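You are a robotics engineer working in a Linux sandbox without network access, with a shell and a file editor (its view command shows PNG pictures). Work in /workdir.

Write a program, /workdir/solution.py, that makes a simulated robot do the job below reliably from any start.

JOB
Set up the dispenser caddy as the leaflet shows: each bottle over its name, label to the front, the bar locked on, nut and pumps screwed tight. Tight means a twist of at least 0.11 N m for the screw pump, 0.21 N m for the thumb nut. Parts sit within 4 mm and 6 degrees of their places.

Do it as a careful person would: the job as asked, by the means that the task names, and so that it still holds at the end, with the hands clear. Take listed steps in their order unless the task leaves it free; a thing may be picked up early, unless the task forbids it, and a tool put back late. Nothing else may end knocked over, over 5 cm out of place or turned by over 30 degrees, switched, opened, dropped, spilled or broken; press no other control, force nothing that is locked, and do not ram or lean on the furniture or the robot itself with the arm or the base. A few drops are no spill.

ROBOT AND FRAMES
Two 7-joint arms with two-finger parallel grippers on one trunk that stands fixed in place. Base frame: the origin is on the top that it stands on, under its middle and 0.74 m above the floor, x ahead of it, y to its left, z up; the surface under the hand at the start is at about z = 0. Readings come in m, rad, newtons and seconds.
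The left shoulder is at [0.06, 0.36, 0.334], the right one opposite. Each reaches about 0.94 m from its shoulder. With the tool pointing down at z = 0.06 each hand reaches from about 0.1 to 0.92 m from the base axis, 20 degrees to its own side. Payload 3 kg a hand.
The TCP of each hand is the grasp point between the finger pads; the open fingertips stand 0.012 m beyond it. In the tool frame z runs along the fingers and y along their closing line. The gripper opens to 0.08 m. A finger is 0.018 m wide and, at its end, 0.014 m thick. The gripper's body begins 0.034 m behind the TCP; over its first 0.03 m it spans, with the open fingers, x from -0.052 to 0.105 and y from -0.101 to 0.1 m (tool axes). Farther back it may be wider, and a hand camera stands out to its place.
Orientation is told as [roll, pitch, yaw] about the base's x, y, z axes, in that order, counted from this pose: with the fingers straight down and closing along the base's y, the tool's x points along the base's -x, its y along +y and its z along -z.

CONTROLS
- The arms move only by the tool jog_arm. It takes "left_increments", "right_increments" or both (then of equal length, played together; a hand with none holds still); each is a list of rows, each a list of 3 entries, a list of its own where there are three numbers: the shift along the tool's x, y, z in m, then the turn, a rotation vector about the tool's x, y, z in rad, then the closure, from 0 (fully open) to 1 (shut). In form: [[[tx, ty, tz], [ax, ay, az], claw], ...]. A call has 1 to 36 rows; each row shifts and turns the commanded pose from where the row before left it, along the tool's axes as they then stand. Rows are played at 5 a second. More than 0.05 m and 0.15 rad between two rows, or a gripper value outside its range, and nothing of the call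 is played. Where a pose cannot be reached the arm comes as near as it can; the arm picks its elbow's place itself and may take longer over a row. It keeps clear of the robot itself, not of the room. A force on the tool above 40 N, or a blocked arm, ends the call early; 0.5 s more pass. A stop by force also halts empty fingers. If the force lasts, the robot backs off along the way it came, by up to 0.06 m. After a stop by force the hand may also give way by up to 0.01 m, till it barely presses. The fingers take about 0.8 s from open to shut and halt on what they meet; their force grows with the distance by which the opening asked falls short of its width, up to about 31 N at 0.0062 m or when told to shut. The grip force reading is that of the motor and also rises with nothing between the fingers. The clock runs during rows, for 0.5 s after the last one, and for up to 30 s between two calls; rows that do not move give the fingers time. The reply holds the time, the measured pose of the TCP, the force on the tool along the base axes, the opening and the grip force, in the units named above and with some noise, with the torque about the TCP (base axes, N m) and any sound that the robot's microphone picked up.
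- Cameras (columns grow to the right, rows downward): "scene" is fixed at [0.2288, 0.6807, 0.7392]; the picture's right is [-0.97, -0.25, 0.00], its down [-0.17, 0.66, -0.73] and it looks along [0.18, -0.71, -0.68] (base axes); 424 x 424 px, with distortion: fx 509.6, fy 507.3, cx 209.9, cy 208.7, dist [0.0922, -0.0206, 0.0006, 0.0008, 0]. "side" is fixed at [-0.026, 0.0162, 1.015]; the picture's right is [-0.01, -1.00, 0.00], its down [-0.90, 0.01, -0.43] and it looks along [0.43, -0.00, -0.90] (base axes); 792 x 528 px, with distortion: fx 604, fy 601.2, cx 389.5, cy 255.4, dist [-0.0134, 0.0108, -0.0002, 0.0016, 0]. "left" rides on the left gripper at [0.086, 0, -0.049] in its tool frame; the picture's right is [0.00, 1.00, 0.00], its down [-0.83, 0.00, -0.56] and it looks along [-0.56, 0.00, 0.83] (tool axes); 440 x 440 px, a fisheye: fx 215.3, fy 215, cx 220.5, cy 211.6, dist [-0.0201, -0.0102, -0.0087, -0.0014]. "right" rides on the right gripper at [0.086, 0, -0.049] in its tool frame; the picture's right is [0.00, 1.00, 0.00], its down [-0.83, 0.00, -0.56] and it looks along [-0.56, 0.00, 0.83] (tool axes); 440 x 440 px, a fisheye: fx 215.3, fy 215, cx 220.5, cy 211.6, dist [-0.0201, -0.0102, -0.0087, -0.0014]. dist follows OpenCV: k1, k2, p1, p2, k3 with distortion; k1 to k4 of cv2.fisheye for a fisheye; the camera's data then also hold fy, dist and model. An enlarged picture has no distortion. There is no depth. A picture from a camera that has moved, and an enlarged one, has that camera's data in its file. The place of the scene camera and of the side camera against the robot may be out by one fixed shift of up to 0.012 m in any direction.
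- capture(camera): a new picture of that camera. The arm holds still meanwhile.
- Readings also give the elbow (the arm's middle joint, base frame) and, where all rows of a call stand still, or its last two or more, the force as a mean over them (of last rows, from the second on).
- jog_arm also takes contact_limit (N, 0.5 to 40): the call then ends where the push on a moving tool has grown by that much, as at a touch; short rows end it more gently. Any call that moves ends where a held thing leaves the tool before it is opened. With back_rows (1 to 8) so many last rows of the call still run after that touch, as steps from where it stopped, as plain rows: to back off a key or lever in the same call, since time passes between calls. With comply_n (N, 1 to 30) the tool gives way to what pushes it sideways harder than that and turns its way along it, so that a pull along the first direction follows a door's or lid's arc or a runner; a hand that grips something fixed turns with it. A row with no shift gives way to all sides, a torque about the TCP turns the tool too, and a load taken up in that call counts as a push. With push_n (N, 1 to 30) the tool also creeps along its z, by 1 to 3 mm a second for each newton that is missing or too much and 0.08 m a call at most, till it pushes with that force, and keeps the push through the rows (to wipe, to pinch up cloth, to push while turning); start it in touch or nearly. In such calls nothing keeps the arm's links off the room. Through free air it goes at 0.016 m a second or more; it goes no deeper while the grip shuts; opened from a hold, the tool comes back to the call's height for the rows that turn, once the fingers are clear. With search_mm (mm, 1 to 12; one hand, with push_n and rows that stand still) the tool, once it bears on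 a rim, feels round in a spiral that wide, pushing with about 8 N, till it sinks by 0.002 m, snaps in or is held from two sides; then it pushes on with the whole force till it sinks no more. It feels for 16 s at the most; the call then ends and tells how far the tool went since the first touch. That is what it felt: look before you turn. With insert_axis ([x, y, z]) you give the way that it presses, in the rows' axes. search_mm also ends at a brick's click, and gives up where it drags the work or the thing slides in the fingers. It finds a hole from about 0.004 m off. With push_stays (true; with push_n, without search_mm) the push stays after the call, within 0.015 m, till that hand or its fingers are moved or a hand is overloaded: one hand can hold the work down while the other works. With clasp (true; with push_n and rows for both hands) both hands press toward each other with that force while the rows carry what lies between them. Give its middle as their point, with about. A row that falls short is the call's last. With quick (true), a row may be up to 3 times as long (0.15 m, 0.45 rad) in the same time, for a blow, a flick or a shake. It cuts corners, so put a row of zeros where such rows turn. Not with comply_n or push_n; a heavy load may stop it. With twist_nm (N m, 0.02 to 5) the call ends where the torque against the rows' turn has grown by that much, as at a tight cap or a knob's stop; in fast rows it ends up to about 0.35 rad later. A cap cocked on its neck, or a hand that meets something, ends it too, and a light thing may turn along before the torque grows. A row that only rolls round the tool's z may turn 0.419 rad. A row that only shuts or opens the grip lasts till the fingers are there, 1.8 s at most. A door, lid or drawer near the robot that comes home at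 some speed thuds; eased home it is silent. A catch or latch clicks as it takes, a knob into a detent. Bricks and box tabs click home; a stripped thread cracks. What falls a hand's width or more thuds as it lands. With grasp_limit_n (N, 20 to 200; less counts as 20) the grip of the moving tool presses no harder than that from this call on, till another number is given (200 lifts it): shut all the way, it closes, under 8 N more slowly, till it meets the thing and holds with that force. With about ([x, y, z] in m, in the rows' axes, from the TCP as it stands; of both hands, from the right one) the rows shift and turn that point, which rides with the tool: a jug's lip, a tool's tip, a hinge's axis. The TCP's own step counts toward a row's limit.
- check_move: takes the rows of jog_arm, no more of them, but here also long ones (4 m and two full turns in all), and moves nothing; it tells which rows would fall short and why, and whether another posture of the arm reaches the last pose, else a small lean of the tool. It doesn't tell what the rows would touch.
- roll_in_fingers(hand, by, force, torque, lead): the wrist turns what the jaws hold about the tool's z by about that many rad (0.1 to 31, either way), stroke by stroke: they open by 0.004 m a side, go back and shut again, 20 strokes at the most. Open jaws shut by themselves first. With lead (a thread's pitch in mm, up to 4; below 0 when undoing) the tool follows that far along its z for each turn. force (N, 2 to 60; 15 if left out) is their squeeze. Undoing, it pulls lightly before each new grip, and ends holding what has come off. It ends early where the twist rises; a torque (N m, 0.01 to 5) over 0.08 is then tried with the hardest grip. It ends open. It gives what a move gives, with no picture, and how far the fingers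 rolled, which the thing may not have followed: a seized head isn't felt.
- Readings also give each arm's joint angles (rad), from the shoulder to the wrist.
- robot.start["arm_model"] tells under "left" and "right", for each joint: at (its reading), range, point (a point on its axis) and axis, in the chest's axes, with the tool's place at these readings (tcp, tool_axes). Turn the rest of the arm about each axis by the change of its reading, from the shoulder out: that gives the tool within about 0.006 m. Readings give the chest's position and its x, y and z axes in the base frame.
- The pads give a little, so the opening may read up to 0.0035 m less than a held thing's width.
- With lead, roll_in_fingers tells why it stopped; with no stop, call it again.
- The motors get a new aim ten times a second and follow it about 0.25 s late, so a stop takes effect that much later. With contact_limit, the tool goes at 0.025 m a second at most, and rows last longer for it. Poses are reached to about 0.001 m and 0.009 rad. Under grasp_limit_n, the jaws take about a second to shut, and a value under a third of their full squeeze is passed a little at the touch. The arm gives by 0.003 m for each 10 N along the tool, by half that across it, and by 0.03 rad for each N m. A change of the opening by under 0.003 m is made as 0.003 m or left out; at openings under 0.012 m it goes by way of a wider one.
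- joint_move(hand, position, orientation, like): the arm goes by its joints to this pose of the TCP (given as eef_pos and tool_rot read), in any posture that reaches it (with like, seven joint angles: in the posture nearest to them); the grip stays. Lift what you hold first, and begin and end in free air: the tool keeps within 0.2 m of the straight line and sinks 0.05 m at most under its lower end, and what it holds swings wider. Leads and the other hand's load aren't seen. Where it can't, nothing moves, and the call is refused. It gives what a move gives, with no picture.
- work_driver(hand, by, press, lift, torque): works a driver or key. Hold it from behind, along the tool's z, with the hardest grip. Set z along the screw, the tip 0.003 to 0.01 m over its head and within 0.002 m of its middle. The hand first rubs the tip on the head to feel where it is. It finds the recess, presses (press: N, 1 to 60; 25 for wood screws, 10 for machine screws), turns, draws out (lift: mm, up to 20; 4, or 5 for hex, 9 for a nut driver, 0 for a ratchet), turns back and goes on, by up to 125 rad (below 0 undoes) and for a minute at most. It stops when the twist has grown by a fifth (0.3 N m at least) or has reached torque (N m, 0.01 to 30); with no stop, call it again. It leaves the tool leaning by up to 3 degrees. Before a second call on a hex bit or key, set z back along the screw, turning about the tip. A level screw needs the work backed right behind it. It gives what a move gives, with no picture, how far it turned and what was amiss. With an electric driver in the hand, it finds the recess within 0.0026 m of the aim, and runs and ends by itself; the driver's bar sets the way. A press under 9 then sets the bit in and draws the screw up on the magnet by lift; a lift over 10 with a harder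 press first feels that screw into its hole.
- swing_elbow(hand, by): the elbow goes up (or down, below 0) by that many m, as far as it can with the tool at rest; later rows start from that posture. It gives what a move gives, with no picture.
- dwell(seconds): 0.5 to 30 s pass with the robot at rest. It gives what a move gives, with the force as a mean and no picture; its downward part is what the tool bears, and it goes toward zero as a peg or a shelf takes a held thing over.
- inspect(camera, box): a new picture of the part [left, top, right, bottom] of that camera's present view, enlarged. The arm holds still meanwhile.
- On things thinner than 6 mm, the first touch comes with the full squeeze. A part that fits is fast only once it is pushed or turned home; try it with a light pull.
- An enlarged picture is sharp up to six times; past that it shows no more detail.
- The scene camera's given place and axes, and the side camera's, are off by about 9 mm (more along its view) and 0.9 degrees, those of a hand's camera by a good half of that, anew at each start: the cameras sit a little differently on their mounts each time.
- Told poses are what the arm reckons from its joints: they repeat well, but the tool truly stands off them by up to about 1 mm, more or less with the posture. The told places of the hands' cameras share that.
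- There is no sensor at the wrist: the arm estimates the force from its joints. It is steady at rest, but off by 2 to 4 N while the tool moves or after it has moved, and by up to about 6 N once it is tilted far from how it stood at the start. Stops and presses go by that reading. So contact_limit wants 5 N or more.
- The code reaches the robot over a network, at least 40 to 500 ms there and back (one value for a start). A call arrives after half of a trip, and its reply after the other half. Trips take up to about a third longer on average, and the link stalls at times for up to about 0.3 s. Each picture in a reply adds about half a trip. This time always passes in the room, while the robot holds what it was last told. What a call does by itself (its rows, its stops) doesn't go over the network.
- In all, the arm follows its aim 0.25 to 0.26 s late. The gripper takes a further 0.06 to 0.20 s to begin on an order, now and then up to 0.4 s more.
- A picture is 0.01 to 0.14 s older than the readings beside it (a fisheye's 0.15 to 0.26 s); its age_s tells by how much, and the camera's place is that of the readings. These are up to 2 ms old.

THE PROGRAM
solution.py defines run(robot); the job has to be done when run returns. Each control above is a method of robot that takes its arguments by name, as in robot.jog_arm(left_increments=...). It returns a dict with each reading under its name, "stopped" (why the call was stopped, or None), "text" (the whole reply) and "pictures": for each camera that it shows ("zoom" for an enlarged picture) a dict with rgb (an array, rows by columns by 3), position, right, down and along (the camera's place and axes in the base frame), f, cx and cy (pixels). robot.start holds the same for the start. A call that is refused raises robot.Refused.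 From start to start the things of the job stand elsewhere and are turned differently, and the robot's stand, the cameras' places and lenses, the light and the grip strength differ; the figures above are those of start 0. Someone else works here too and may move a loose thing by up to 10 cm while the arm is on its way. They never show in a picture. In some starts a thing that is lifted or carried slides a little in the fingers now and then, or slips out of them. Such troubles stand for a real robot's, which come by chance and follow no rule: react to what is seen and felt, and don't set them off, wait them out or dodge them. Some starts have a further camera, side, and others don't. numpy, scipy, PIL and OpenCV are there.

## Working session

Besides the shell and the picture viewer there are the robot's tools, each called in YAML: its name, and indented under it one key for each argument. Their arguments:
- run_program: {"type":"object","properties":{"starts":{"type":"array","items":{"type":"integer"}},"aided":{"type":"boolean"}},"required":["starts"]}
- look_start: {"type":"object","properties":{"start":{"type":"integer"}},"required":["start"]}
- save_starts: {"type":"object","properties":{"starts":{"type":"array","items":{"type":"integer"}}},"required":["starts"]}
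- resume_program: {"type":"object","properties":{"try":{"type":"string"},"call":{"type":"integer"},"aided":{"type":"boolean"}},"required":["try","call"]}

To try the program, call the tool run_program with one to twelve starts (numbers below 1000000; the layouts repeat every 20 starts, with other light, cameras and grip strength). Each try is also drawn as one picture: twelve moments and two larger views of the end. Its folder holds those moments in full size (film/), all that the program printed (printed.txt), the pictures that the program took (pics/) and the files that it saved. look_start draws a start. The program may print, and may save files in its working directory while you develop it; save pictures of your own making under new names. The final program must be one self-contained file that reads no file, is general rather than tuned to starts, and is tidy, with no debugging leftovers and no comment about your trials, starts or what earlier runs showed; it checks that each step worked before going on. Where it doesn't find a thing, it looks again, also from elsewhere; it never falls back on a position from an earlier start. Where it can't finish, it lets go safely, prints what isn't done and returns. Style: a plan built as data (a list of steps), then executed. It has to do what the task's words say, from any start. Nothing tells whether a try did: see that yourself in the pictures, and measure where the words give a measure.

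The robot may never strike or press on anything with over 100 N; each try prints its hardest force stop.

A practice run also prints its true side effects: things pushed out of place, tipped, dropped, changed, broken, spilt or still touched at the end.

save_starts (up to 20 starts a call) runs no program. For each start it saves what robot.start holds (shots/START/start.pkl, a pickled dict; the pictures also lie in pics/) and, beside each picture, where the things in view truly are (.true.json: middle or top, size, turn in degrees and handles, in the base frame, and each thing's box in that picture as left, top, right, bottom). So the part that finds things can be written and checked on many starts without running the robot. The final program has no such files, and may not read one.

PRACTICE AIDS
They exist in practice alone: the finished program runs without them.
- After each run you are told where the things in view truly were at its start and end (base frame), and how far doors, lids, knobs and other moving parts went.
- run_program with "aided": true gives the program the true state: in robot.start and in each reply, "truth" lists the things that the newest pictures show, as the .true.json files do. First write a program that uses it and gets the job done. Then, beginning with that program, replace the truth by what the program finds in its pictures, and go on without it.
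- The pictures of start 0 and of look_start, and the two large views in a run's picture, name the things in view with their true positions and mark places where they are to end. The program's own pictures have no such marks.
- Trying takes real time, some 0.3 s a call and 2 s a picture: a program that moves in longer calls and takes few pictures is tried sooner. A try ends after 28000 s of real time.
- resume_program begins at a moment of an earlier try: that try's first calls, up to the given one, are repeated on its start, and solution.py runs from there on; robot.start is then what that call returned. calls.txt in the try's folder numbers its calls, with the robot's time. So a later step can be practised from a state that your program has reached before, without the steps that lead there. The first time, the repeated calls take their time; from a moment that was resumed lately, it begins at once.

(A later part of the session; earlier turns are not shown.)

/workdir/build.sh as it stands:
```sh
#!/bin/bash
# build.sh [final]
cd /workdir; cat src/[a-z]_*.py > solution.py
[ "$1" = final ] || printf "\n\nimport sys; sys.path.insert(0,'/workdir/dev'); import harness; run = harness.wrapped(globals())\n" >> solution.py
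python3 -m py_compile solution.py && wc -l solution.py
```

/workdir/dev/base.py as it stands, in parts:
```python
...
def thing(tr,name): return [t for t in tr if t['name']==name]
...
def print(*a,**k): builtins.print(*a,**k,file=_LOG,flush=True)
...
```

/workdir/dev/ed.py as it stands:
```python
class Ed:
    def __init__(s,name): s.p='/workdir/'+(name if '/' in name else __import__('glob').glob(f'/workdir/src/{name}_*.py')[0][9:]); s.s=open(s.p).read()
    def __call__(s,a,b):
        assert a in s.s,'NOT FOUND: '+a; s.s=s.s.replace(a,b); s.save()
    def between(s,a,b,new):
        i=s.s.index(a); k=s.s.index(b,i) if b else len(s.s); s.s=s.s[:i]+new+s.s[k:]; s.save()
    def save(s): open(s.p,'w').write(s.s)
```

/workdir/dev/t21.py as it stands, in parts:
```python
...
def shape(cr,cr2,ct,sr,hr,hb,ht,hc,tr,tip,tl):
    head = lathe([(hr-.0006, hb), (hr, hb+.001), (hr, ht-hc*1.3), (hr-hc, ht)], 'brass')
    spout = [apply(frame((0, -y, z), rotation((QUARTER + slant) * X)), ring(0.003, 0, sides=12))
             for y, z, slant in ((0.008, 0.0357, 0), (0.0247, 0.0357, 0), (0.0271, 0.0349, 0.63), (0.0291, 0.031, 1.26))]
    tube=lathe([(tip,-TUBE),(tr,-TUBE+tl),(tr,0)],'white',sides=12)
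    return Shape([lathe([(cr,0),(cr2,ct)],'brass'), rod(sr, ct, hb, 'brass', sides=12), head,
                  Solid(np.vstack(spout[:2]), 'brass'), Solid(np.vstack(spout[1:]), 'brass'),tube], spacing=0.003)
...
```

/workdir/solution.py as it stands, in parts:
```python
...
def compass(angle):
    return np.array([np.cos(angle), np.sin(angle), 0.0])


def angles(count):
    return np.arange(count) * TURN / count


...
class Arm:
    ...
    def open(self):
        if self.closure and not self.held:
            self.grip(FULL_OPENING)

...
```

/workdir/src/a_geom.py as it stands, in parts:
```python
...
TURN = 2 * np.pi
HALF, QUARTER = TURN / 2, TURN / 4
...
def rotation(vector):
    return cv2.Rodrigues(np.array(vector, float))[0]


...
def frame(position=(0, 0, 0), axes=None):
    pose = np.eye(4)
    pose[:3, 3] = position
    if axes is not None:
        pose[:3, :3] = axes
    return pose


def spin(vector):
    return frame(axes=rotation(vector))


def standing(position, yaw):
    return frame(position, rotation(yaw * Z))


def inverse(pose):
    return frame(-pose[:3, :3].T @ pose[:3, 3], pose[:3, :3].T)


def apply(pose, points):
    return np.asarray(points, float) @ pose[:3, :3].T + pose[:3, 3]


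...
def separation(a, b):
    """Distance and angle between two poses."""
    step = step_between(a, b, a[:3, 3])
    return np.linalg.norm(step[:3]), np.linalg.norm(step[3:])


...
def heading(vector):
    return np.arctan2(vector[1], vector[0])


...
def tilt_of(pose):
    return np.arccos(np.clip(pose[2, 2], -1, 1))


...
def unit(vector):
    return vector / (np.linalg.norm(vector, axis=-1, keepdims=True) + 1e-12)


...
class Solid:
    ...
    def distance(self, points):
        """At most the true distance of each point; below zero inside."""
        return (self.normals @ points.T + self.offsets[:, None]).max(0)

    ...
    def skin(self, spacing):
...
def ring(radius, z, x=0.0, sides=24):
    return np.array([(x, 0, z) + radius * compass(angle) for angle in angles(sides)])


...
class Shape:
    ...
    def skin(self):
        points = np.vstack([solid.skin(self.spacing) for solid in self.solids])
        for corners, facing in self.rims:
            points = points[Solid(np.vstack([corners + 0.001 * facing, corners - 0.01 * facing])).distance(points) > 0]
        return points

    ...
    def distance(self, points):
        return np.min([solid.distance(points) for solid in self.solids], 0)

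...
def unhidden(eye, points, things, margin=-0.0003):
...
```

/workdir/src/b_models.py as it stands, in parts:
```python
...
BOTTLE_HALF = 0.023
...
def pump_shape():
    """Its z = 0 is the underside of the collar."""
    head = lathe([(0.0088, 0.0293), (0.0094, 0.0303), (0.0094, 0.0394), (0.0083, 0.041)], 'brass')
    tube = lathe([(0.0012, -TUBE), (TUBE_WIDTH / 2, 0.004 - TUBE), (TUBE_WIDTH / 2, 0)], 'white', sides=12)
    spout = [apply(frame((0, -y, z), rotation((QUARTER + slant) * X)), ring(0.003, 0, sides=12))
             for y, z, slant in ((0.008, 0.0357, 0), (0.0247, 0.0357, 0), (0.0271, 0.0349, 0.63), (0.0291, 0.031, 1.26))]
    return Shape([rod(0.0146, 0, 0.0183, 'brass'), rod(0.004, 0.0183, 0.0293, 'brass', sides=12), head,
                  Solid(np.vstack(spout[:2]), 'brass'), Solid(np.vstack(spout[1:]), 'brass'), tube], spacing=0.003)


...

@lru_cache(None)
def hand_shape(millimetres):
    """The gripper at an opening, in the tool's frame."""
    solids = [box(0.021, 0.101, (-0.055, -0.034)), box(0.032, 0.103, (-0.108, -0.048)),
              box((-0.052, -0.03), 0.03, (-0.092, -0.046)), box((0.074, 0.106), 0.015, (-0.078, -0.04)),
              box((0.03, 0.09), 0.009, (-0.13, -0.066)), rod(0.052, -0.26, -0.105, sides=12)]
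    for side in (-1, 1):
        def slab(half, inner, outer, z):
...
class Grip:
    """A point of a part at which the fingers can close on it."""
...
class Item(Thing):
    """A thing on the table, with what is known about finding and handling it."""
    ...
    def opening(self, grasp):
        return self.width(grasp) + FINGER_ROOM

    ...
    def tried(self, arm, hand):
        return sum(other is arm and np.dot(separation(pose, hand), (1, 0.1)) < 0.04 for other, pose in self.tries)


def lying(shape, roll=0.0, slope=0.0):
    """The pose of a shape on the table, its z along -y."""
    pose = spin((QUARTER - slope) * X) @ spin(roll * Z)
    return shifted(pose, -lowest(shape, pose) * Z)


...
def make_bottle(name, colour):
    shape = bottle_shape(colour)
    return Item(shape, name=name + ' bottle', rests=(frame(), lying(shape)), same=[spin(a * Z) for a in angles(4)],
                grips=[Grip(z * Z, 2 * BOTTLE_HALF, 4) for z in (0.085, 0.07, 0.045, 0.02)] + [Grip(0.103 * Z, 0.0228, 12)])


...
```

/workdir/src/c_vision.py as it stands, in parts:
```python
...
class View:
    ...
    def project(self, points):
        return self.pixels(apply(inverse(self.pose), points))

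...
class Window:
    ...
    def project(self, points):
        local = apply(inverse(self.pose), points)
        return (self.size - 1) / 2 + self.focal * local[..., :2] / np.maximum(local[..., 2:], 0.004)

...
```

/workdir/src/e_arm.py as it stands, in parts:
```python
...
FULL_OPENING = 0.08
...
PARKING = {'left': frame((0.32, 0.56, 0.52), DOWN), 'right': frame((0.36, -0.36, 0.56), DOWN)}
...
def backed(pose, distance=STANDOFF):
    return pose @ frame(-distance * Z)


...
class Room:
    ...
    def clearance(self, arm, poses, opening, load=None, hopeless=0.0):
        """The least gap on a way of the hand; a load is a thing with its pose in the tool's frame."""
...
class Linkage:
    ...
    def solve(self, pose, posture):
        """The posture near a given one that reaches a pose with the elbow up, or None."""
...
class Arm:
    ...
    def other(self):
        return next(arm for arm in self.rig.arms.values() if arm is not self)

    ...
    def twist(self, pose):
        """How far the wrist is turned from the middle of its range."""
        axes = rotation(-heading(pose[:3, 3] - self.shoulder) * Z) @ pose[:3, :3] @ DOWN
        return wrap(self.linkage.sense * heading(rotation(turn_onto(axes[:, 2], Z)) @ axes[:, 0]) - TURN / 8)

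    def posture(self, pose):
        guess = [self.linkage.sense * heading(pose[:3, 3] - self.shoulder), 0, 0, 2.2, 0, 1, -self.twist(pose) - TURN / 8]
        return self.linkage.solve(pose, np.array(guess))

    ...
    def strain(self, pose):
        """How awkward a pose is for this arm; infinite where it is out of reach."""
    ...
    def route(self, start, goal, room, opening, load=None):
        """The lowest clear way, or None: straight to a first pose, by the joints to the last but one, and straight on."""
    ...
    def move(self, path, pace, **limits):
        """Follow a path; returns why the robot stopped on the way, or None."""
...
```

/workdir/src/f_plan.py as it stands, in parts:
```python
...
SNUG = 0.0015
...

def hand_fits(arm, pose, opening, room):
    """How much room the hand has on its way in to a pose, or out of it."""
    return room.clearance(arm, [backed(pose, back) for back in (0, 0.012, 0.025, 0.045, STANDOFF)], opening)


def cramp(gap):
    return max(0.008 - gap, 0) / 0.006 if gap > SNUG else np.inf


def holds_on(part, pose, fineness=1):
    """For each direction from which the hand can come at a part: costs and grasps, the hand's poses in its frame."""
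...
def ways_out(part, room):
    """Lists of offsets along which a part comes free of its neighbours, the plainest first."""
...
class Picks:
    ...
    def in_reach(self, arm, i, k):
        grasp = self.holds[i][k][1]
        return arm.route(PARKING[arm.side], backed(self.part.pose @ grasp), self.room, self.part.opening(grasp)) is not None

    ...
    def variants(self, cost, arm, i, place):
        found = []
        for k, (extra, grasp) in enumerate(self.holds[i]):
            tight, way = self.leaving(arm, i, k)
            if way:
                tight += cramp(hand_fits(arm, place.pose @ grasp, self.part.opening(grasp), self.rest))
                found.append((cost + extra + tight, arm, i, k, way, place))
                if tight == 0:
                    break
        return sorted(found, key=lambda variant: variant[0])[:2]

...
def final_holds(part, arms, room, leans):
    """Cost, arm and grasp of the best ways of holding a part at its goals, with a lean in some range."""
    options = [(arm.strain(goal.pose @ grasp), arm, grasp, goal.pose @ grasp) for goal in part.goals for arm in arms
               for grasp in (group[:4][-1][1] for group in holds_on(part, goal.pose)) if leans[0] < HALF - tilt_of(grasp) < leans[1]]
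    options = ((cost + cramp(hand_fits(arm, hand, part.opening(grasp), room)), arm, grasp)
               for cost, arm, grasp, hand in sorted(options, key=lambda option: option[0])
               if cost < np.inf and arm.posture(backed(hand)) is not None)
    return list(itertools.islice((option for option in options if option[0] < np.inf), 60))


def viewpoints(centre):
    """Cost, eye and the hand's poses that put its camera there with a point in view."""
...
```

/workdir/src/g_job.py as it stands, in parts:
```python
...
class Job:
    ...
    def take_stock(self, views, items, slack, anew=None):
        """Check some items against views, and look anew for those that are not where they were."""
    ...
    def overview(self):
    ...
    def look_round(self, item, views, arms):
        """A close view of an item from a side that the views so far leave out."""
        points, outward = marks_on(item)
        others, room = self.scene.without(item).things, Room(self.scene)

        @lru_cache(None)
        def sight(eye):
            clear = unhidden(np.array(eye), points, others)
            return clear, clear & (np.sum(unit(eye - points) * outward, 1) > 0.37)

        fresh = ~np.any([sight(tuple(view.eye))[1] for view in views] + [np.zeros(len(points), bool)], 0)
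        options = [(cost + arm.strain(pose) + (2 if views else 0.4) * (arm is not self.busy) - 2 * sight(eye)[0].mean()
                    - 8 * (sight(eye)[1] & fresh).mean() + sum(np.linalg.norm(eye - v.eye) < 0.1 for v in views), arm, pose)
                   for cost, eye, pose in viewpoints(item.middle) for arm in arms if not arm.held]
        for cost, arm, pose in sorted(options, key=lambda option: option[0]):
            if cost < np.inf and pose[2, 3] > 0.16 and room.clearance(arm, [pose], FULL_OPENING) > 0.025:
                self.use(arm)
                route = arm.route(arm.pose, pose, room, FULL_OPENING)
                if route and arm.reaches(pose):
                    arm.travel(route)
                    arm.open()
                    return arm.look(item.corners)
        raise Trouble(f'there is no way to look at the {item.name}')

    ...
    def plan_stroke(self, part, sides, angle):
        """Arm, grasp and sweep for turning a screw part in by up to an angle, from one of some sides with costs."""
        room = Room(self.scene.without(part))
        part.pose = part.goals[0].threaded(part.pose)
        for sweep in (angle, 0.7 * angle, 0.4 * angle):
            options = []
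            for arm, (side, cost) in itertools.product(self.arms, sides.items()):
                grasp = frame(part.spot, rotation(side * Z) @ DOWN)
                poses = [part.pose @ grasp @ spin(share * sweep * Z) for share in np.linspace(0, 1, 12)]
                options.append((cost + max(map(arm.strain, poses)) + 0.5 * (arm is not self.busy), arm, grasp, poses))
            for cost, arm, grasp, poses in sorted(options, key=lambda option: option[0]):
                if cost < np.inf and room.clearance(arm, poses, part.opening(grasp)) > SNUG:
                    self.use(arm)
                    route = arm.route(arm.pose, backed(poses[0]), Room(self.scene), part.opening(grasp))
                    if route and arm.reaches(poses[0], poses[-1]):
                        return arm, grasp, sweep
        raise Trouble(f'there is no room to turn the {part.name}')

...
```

```bash
cd /workdir/dev && cat > e1.py <<'E'
from ed import Ed
g=Ed('g')
g("""NUDGES = np.array([radius * compass(angle) for radius, count in ((0, 1), (1, 6), (1.9, 10))
                   for angle in angles(count)[np.argsort(np.arange(count) % (count / 2), kind='stable')]])""",
"""NUDGES = np.array([radius * compass(angle) for radius, count in ((0, 1), (1, 6), (1.9, 10)) for angle in angles(count)])""")
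E
PYTHONPATH=. python3 e1.py; cd .. && ./build.sh final && python3 - <<'E'
import ast,re,collections
src=open('solution.py').read(); t=ast.parse(src)
words=collections.Counter(re.findall(r'[A-Za-z_]\w*',src))
print('once:',[w for n in ast.walk(t) for w in ([n.name] if isinstance(n,(ast.FunctionDef,ast.ClassDef)) else [n.id] if isinstance(n,ast.Name) and isinstance(n.ctx,ast.Store) else [n.attr] if isinstance(n,ast.Attribute) and isinstance(n.ctx,ast.Store) else [a.asname or a.name for a in n.names] if isinstance(n,(ast.Import,ast.ImportFrom)) else []) if words[w]==1])
for f in ast.walk(t):
    if isinstance(f,ast.FunctionDef):
        loads={n.id for n in ast.walk(f) if isinstance(n,ast.Name) and isinstance(n.ctx,ast.Load)}
        un=[a.arg for a in f.args.args if a.arg not in loads and a.arg!='self']+[n.id for n in ast.walk(f) if isinstance(n,ast.Name) and isinstance(n.ctx,ast.Store) and n.id not in loads and n.id!='_']
        if un: print(f.name,un)
for i,l in enumerate(src.split('\n'),1):
    if len(l)>120: print(i,len(l),end='; ')
E
```

```text
2229 solution.py
once: ['run']
332 121; 446 124; 658 121; 704 121; 821 124; 973 122; 1116 122; 1193 122; 1239 122; 1350 124; 1352 131; 1457 122; 1462 133; 1545 121; 1548 121; 1564 124; 1585 124; 1633 133; 1787 124; 1912 122; 2097 123; 2164 128; 
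```

```bash
cd /workdir && awk 'length>120 {print FILENAME":"FNR": "$0}' src/*.py | sed 's/src\/\(.\)_[a-z]*.py/\1/'
```

```text
b:54:              for y, z, slant in ((0.008, 0.0357, 0), (0.0247, 0.0357, 0), (0.0271, 0.0349, 0.63), (0.0291, 0.031, 1.26))]
b:168:                 grips=[Grip(z * Z, 2 * BOTTLE_HALF, 4) for z in (0.085, 0.07, 0.045, 0.02)] + [Grip(0.103 * Z, 0.0228, 12)])
c:189:     marks = [(point, shape.colours.index(solid.colour)) for solid in shape.solids for point in solid.skin(shape.spacing)]
c:235:     slope = np.array([np.sum((view.project(points + 1e-6 * axis) - pixels) * normals, 1) for axis in np.eye(3)]).T / 1e-6
d:37:         return np.any([thing.shape.distance(apply(inverse(thing.pose), points)) < 0.004 for thing in self.things], 0).mean()
d:189:                 and np.dot(separation(free.pose, best.pose), (1, 0.03)) > 0.003 and scene.touches(item.shape, free.pose)):
e:82:         self.tool = frame(np.add(model['tcp'], chest), Rotation.from_matrix(np.transpose(model['tool_axes'])).as_matrix())
e:159:         guess = [self.linkage.sense * heading(pose[:3, 3] - self.shoulder), 0, 0, 2.2, 0, 1, -self.twist(pose) - TURN / 8]
e:205:         """The lowest clear way, or None: straight to a first pose, by the joints to the last but one, and straight on."""
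e:316:         """Turn what the fingers hold, pressing lightly and following its thread; returns why the robot stopped, or None."""
e:318:         return self.move([start @ standing(angle * pitch / TURN * Z, angle) for angle in np.linspace(0, sweep, 3)], pace, **limits)
f:56:         offers = [(0.3 * rank + 40 * back, grip.spot, back) for rank, grip in enumerate(part.grips) if grip.sides == sides
f:61:         for side, lean in itertools.product(level + angles(sides * fineness) if sides > 4 else angles(sides), angles(24 * fineness)):
f:144:         self.holds, self.ways = holds_on(part, part.pose, fineness), list(itertools.islice(ways_out(part, self.rest), 5))
f:147:                               for arm, cost in arms.items() for i, hand in enumerate(hands)), key=lambda start: start[0])
f:163:         return arm.route(PARKING[arm.side], backed(self.part.pose @ grasp), self.room, self.part.opening(grasp)) is not None
f:184:         for _, arm, i, k, way, place in itertools.islice((option for option in options if self.in_reach(*option[1:4])), 40):
f:232:                for grasp in (group[:4][-1][1] for group in holds_on(part, goal.pose)) if leans[0] < HALF - tilt_of(grasp) < leans[1]]
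g:130:                     - 8 * (sight(eye)[1] & fresh).mean() + sum(np.linalg.norm(eye - v.eye) < 0.1 for v in views), arm, pose)
g:255:         touches = [(arm.strain(hand) + 20 * np.hypot(*(hand[:3, 3] - part.middle)[:2]) + part.tried(arm, hand), arm, hand)
g:440:         """Run the nut down in long strokes; once it has resisted short, slow ones twice in a row, give it a last twist."""
g:507:         self.take_stock(self.overview(), [item for item in self.items if all(item is not arm.held for arm in self.arms)], 0.004)
```

```bash
cd /workdir/dev && cat > e1.py <<'E'
from ed import Ed
b,c,d,e,f,g=map(Ed,'bcdefg')
b("""    spout = [apply(frame((0, -y, z), rotation((QUARTER + slant) * X)), ring(0.003, 0, sides=12))
             for y, z, slant in ((0.008, 0.0357, 0), (0.0247, 0.0357, 0), (0.0271, 0.0349, 0.63), (0.0291, 0.031, 1.26))]""",
"""    bend = (0.008, 0.0357, 0), (0.0247, 0.0357, 0), (0.0271, 0.0349, 0.63), (0.0291, 0.031, 1.26)
    spout = [apply(frame((0, -y, z), rotation((QUARTER + slant) * X)), ring(0.003, 0, sides=12))
             for y, z, slant in bend]""")
b("""    return Item(shape, name=name + ' bottle', rests=(frame(), lying(shape)), same=[spin(a * Z) for a in angles(4)],
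                grips=[Grip(z * Z, 2 * BOTTLE_HALF, 4) for z in (0.085, 0.07, 0.045, 0.02)] + [Grip(0.103 * Z, 0.0228, 12)])""",
"""    grips = [Grip(z * Z, 2 * BOTTLE_HALF, 4) for z in (0.085, 0.07, 0.045, 0.02)]
    return Item(shape, name=name + ' bottle', rests=(frame(), lying(shape)), same=[spin(a * Z) for a in angles(4)],
                grips=grips + [Grip(0.103 * Z, 0.0228, 12)])""")
c("""    marks = [(point, shape.colours.index(solid.colour)) for solid in shape.solids for point in solid.skin(shape.spacing)]""",
"""    marks = [(point, shape.colours.index(solid.colour))
             for solid in shape.solids for point in solid.skin(shape.spacing)]""")
c("""    slope = np.array([np.sum((view.project(points + 1e-6 * axis) - pixels) * normals, 1) for axis in np.eye(3)]).T / 1e-6""",
"""    moves = [(view.project(points + 1e-6 * axis) - pixels) / 1e-6 for axis in np.eye(3)]
    slope = np.sum(moves * normals, 2).T""")
d("""        return np.any([thing.shape.distance(apply(inverse(thing.pose), points)) < 0.004 for thing in self.things], 0).mean()""",
"""        distances = [thing.shape.distance(apply(inverse(thing.pose), points)) for thing in self.things]
        return np.mean(np.min(distances, 0) < 0.004)""")
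d("""                and np.dot(separation(free.pose, best.pose), (1, 0.03)) > 0.003 and scene.touches(item.shape, free.pose)):""",
"""                and np.dot(separation(free.pose, best.pose), (1, 0.03)) > 0.003
                and scene.touches(item.shape, free.pose)):""")
e("""        self.tool = frame(np.add(model['tcp'], chest), Rotation.from_matrix(np.transpose(model['tool_axes'])).as_matrix())""",
"""        tool_axes = Rotation.from_matrix(np.transpose(model['tool_axes'])).as_matrix()
        self.tool = frame(np.add(model['tcp'], chest), tool_axes)""")
e("""        guess = [self.linkage.sense * heading(pose[:3, 3] - self.shoulder), 0, 0, 2.2, 0, 1, -self.twist(pose) - TURN / 8]
        return self.linkage.solve(pose, np.array(guess))""",
"""        bearing = self.linkage.sense * heading(pose[:3, 3] - self.shoulder)
        return self.linkage.solve(pose, np.array([bearing, 0, 0, 2.2, 0, 1, -self.twist(pose) - TURN / 8]))""")
e('''"""The lowest clear way, or None: straight to a first pose, by the joints to the last but one, and straight on."""''',
'''"""The lowest clear way, or None: straight to a first pose, by the joints to the last but one, straight on."""''')
e('''"""Turn what the fingers hold, pressing lightly and following its thread; returns why the robot stopped, or None."""''',
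'''"""Turn what the fingers hold along its thread, pressing lightly; returns why the robot stopped, or None."""''')
e("""        return self.move([start @ standing(angle * pitch / TURN * Z, angle) for angle in np.linspace(0, sweep, 3)], pace, **limits)""",
"""        helix = [start @ standing(angle * pitch / TURN * Z, angle) for angle in np.linspace(0, sweep, 3)]
        return self.move(helix, pace, **limits)""")
f("""        offers = [(0.3 * rank + 40 * back, grip.spot, back) for rank, grip in enumerate(part.grips) if grip.sides == sides
""","""        offers = [(0.3 * rank + 40 * back, grip.spot, back)
                  for rank, grip in enumerate(part.grips) if grip.sides == sides
""")
f("""        for side, lean in itertools.product(level + angles(sides * fineness) if sides > 4 else angles(sides), angles(24 * fineness)):""",
"""        around = level + angles(sides * fineness) if sides > 4 else angles(sides)
        for side, lean in itertools.product(around, angles(24 * fineness)):""")
f("""        self.holds, self.ways = holds_on(part, part.pose, fineness), list(itertools.islice(ways_out(part, self.rest), 5))
        hands = [part.pose @ group[0][1] for group in self.holds]
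        self.starts = sorted(((cost + arm.strain(hand) + 2 * part.tried(arm, hand), arm, i)
                              for arm, cost in arms.items() for i, hand in enumerate(hands)), key=lambda start: start[0])""",
"""        self.holds = holds_on(part, part.pose, fineness)
        self.ways = list(itertools.islice(ways_out(part, self.rest), 5))
        hands = [part.pose @ group[0][1] for group in self.holds]
        self.starts = by_cost((cost + arm.strain(hand) + 2 * part.tried(arm, hand), arm, i)
                              for arm, cost in arms.items() for i, hand in enumerate(hands))""")
f("""        return arm.route(PARKING[arm.side], backed(self.part.pose @ grasp), self.room, self.part.opening(grasp)) is not None""",
"""        return bool(arm.route(PARKING[arm.side], backed(self.part.pose @ grasp), self.room, self.part.opening(grasp)))""")
f("""        for _, arm, i, k, way, place in itertools.islice((option for option in options if self.in_reach(*option[1:4])), 40):""",
"""        options = (option for option in options if self.in_reach(*option[1:4]))
        for _, arm, i, k, way, place in itertools.islice(options, 40):""")
f("""    options = [(arm.strain(goal.pose @ grasp), arm, grasp, goal.pose @ grasp) for goal in part.goals for arm in arms
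               for grasp in (group[:4][-1][1] for group in holds_on(part, goal.pose)) if leans[0] < HALF - tilt_of(grasp) < leans[1]]
    options = ((cost + cramp(hand_fits(arm, hand, part.opening(grasp), room)), arm, grasp)
               for cost, arm, grasp, hand in sorted(options, key=lambda option: option[0])
               if cost < np.inf and arm.posture(backed(hand)) is not None)""",
"""    options = [(arm.strain(goal.pose @ grasp), arm, grasp, goal.pose @ grasp) for goal in part.goals for arm in arms
               for grasp in (group[:4][-1][1] for group in holds_on(part, goal.pose))
               if leans[0] < HALF - tilt_of(grasp) < leans[1]]
    options = ((cost + cramp(hand_fits(arm, hand, part.opening(grasp), room)), arm, grasp)
               for cost, arm, grasp, hand in by_cost(options) if arm.posture(backed(hand)) is not None)""")
f("""def hand_fits(""",'''def by_cost(options):
    """Those of some options, each a cost and more, that can be had at all; the cheapest first."""
    return sorted((option for option in options if option[0] < np.inf), key=lambda option: option[0])


def hand_fits(''')
f("        return sorted(found, key=lambda variant: variant[0])[:2]","        return by_cost(found)[:2]")
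g("""        options = [(cost + arm.strain(pose) + (2 if views else 0.4) * (arm is not self.busy) - 2 * sight(eye)[0].mean()
                    - 8 * (sight(eye)[1] & fresh).mean() + sum(np.linalg.norm(eye - v.eye) < 0.1 for v in views), arm, pose)
                   for cost, eye, pose in viewpoints(item.middle) for arm in arms if not arm.held]
        for cost, arm, pose in sorted(options, key=lambda option: option[0]):
            if cost < np.inf and pose[2, 3] > 0.16 and room.clearance(arm, [pose], FULL_OPENING) > 0.025:""",
"""        options = [(cost + arm.strain(pose) + (2 if views else 0.4) * (arm is not self.busy) - worth(eye), arm, pose)
                   for cost, eye, pose in viewpoints(item.middle) for arm in arms if not arm.held]
        for _, arm, pose in by_cost(options):
            if pose[2, 3] > 0.16 and room.clearance(arm, [pose], FULL_OPENING) > 0.025:""")
g("""        @lru_cache(None)
        def sight(eye):
            clear = unhidden(np.array(eye), points, others)
            return clear, clear & (np.sum(unit(eye - points) * outward, 1) > 0.37)

        fresh = ~np.any([sight(tuple(view.eye))[1] for view in views] + [np.zeros(len(points), bool)], 0)
""","""        def sight(eye):
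            clear = unhidden(np.array(eye), points, others)
            return clear, clear & (np.sum(unit(eye - points) * outward, 1) > 0.37)

        @lru_cache(None)
        def worth(eye):
            clear, facing = sight(eye)
            repeats = sum(np.linalg.norm(eye - view.eye) < 0.1 for view in views)
            return 2 * clear.mean() + 8 * (facing & fresh).mean() - repeats

        fresh = ~np.any([sight(view.eye)[1] for view in views] + [np.zeros(len(points), bool)], 0)
""")
g("""        touches = [(arm.strain(hand) + 20 * np.hypot(*(hand[:3, 3] - part.middle)[:2]) + part.tried(arm, hand), arm, hand)
                   for hand in touches_on(part) for arm in self.arms]
        touches = [(arm, hand) for cost, arm, hand in sorted(touches, key=lambda touch: touch[0])
                   if cost < np.inf and hand_fits(arm, hand, 0, room) > SNUG]""",
"""        touches = [(arm.strain(hand) + 20 * np.hypot(*(hand[:3, 3] - part.middle)[:2]) + part.tried(arm, hand),
                    arm, hand) for hand in touches_on(part) for arm in self.arms]
        touches = [(arm, hand) for _, arm, hand in by_cost(touches) if hand_fits(arm, hand, 0, room) > SNUG]""")
g("""            for cost, arm, grasp, poses in sorted(options, key=lambda option: option[0]):
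                if cost < np.inf and room.clearance(arm, poses, part.opening(grasp)) > SNUG:""",
"""            for _, arm, grasp, poses in by_cost(options):
                if room.clearance(arm, poses, part.opening(grasp)) > SNUG:""")
g('''"""Run the nut down in long strokes; once it has resisted short, slow ones twice in a row, give it a last twist."""''',
'''"""Run the nut down in long strokes; once it has resisted two short, slow ones, give it a last twist."""''')
g("""        self.take_stock(self.overview(), [item for item in self.items if all(item is not arm.held for arm in self.arms)], 0.004)""",
"""        held = [arm.held for arm in self.arms]
        self.take_stock(self.overview(), [item for item in self.items if item not in held], 0.004)""")
E
PYTHONPATH=. python3 e1.py; cd ..; awk 'length>120 {print FILENAME":"FNR": "$0}' src/*.py; grep -n "sorted(" src/*.py | cut -c1-170; cat dev/runsim.sh
```

```text
src/c_vision.py:162:        for depth, solid in sorted(((np.linalg.norm(s.middle - eye), s) for s in shape.solids), key=lambda r: -r[0]):
src/d_find.py:160:    fits = [evidence.settle(fit.pose, play) for fit in [best] + sorted(twins, key=lambda fit: -fit.score)[:3]]
src/f_plan.py:44:    return sorted((option for option in options if option[0] < np.inf), key=lambda option: option[0])
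src/f_plan.py:123:    return [shift for merit, shift in sorted(rated, key=lambda pair: -pair[0]) if merit > 0]
src/f_plan.py:228:        for cost, i in sorted((onward[i][0] + onward[i][1].strain(hands[i]), i) for i in level)[:6]:
src/g_job.py:328:                      for place in sorted(level, key=lambda place: arm.strain(place.pose @ arm.grasp) + place.cost)
export OMP_NUM_THREADS=1; cd /workdir/dev; M=$1; (timeout 570 python3 sim.py $M 13 1 2 3 4 10 11 12 14 0 > /tmp/s1.txt 2>&1 & timeout 570 python3 sim.py $M 5 6 7 8 9 15 16 17 18 19 > /tmp/s2.txt 2>&1; wait); cat /tmp/s1.txt /tmp/s2.txt | cut -c1-330
```

```bash
cd /workdir/dev && cat > e1.py <<'E'
from ed import Ed
b,c,d,e,f,g=map(Ed,'bcdefg')
g("""            places = (place for level in levels
                      for place in sorted(level, key=lambda place: arm.strain(place.pose @ arm.grasp) + place.cost)
                      if arm.strain(place.pose @ arm.grasp) < np.inf
                      and all(separation(place.pose, other.pose)[0] > 0.001 for other in failed))""",
"""            places = (place for level in levels
                      for _, place in by_cost((arm.strain(one.pose @ arm.grasp) + one.cost, one) for one in level)
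                      if all(separation(place.pose, other.pose)[0] > 0.001 for other in failed))""")
f("""        for cost, i in sorted((onward[i][0] + onward[i][1].strain(hands[i]), i) for i in level)[:6]:""",
"""        for cost, i in by_cost((onward[i][0] + onward[i][1].strain(hands[i]), i) for i in level)[:6]:""")
E
PYTHONPATH=. python3 e1.py; SG=1 ./runsim.sh | cut -c1-200
```

```text
13 OK 28s calls 410 wall 0.14 sham:l30>cadd30 cond:r30>cadd30 body:r15>cadd15 bar:r15>cadd15 nut:r15>cadd15rrrrrrrrrrrrrrr pump:r0>cadd0rrrrr pump:r0>cadd0rrrrr pump:r0>cadd0rrrrr
1 OK 59s calls 471 wall 0.10 sham:l45>TABLE45 sham:l15>cadd15 cond:l45>cadd45 body:l0>cadd0 [1.5] bar:l0>cadd0 nut:l0>cadd0lllllllllllllll pump:l15>cadd15lllll pump:l0>cadd0lllll pump:r30/TUBE>TABLE16
2 OK 104s calls 500 wall 0.09 sham:l45>cadd45 cond:l45(60s)>TABLE45 cond:l30>TABLE60 cond:l0>cadd0 body:r15>cadd15 bar:r0>cadd0 nut:l0>cadd0lllllllllllllll pump:r15>cadd15rllll pump:r0>cadd0rrrrr pump
3 OK 46s calls 460 wall 0.12 sham:l30>TABLE30 sham:l15>cadd15 cond:r15>cadd15 body:l15>cadd15 bar:l15>cadd15 nut:l15>cadd15lllllllllllllll pump:l15>cadd15lllll pump:l0>cadd0lllll pump:r30>pump60 pump:
4 OK 53s calls 470 wall 0.09 sham:l45>TABLE45 sham:l15>cadd15 cond:r15>cadd15 body:l15>cadd15 bar:r15>cadd15 nut:r15>cadd15rrrrrrrrrrrrrrr pump:r15>cadd15rrrrr pump:r15>cadd15rllll [2.0] pump:r30/LEN>
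10 OK 48s calls 501 wall 0.01 sham:l15>cadd15 cond:r30>cadd30 body:l15>cadd15 bar:r0>TABLE0 bar:r0>cadd0 nut:l30>cadd30rrrrrrrrrrrrrrr pump:r15>cadd15rrrrr pump:r0>cadd0lllll pump:r45>pump45 pump:r0>c
11 OK 39s calls 467 wall 0.10 sham:l30>cadd30 cond:l45>TABLE45 cond:l0>cadd0 body:l30>cadd30 [1.5] bar:r0>cadd0 nut:l15>cadd15lllllllllllllll pump:r15>cadd15rllll pump:r15>cadd15rllll pump:r45>pump45 
12 OK 31s calls 425 wall 0.15 sham:l15>cadd15 [1.7] cond:l30>cadd30 body:l15>cadd15 bar:r0>cadd0 nut:l15>cadd15lllllllllllllll pump:r15>cadd15rrrrr pump:r0>cadd0rrrrr pump:r0>cadd0rrrrr
14 OK 43s calls 440 wall 0.08 sham:l0>cadd0 cond:l30>cadd30 body:l0>cadd0 bar:l0>cadd0 nut:l15>cadd15lllllllllllllll pump:r15>cadd15rllll pump:r15>cadd15rrrrr [1.5] pump:r15/LEN>TABLE15 pump:r45>cadd4
0 OK 69s calls 504 wall 0.11 sham:l0>cadd0 cond:r30>cadd30 body:l0>cadd0 [1.5] bar:l0>cadd0 nut:l15>cadd15lllllllllllllll pump:r0>cadd0rllll pump:r30>pump60 pump:r0>cadd0rllll pump:l30(16s)/slide/TUBE
5 OK 32s calls 419 wall 0.10 sham:l0>cadd0 cond:l30>cadd30 body:l0>cadd0 bar:l15>cadd15 nut:l0>cadd0lllllllllllllll pump:l0>cadd0lllll pump:l0>cadd0lllll pump:r45>cadd45rllll
6 OK 47s calls 464 wall 0.06 sham:r30>cadd30 cond:l30>cadd30 body:l0>cadd0 bar:l0>cadd0 nut:l15>cadd15lllllllllllllll pump:r15>cadd15rllll pump:r15>cadd15rrrrr pump:r15>TABLE20 pump:r45>pump45 pump:r1
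7 OK 42s calls 460 wall 0.13 sham:l45>cadd45 cond:r15>cadd15 body:r0>cadd0 bar:l15>cadd15 nut:r45>cadd45rrrrrrrrrrrrrrr pump:r45>cadd45rllll pump:r45>cadd45rrrrr [2.6] pump:r30/TUBE>TABLE30 pump:r45>c
8 OK 35s calls 440 wall 0.07 sham:l15>cadd15 cond:l15>cadd15 body:l0>cadd0 bar:l0>cadd0 nut:r30>cadd30rrrrrrrrrrrrrrr pump:r0>cadd0rrrrr pump:r0>cadd0rrrrr pump:r45>pump45 pump:r0>cadd0rrrrr
9 OK 26s calls 419 wall 0.12 sham:l30>cadd30 cond:r15>cadd15 body:r15>cadd15 bar:r15>cadd15 nut:l15>cadd15lllllllllllllll pump:r15>cadd15rrrrr pump:r15>cadd15rrrrr pump:r15>cadd15rrrrr
15 OK 32s calls 432 wall 0.06 sham:l30>cadd30 cond:r15>cadd15 body:r0>cadd0 bar:r0>cadd0 [1.9] nut:r15>cadd15rrrrrrrrrrrrrrr pump:r15>cadd15rllll pump:r0>cadd0rllll pump:r45>cadd45rrrrr
16 OK 65s calls 477 wall 0.11 sham:l45>cadd45 cond:l30>cadd30 body:l0>cadd0 [1.5] bar:l0>TABLE0 bar:l0>cadd0 nut:l15>cadd15lllllllllllllll pump:r15>cadd15rrrrr pump:r15>cadd15rrrrr [2.0] pump:r30(23s)
17 OK 35s calls 446 wall 0.05 sham:l45>TABLE45 sham:l0>cadd0 cond:l45>cadd45 body:l15>cadd15 bar:l15>cadd15 nut:l15>cadd15lllllllllllllll pump:r15>cadd15rllll pump:l0>cadd0lllll pump:r45>cadd45rllll
18 OK 27s calls 423 wall 0.06 sham:l0>cadd0 cond:r15>cadd15 body:l0>cadd0 bar:l0>cadd0 nut:r15>cadd15rrrrrrrrrrrrrrr pump:r0>cadd0rrrrr pump:r0>cadd0rrrrr pump:r0>cadd0rrrrr
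19 OK 54s calls 430 wall 0.09 sham:l30>cadd30 cond:r15>cadd15 body:l0>cadd0 bar:l0>cadd0 FINE nut:l15>cadd15lllllllllllllll pump:r15>cadd15rllll pump:r15>cadd15rrrrr pump:r45>cadd45rrrrr
```

```bash
cd /workdir && rm -f dev/resume.txt dev/extra.py; ./build.sh final && grep -c "harness" solution.py; cp solution.py dev/final_v1.py
```

```text
2249 solution.py
0
```

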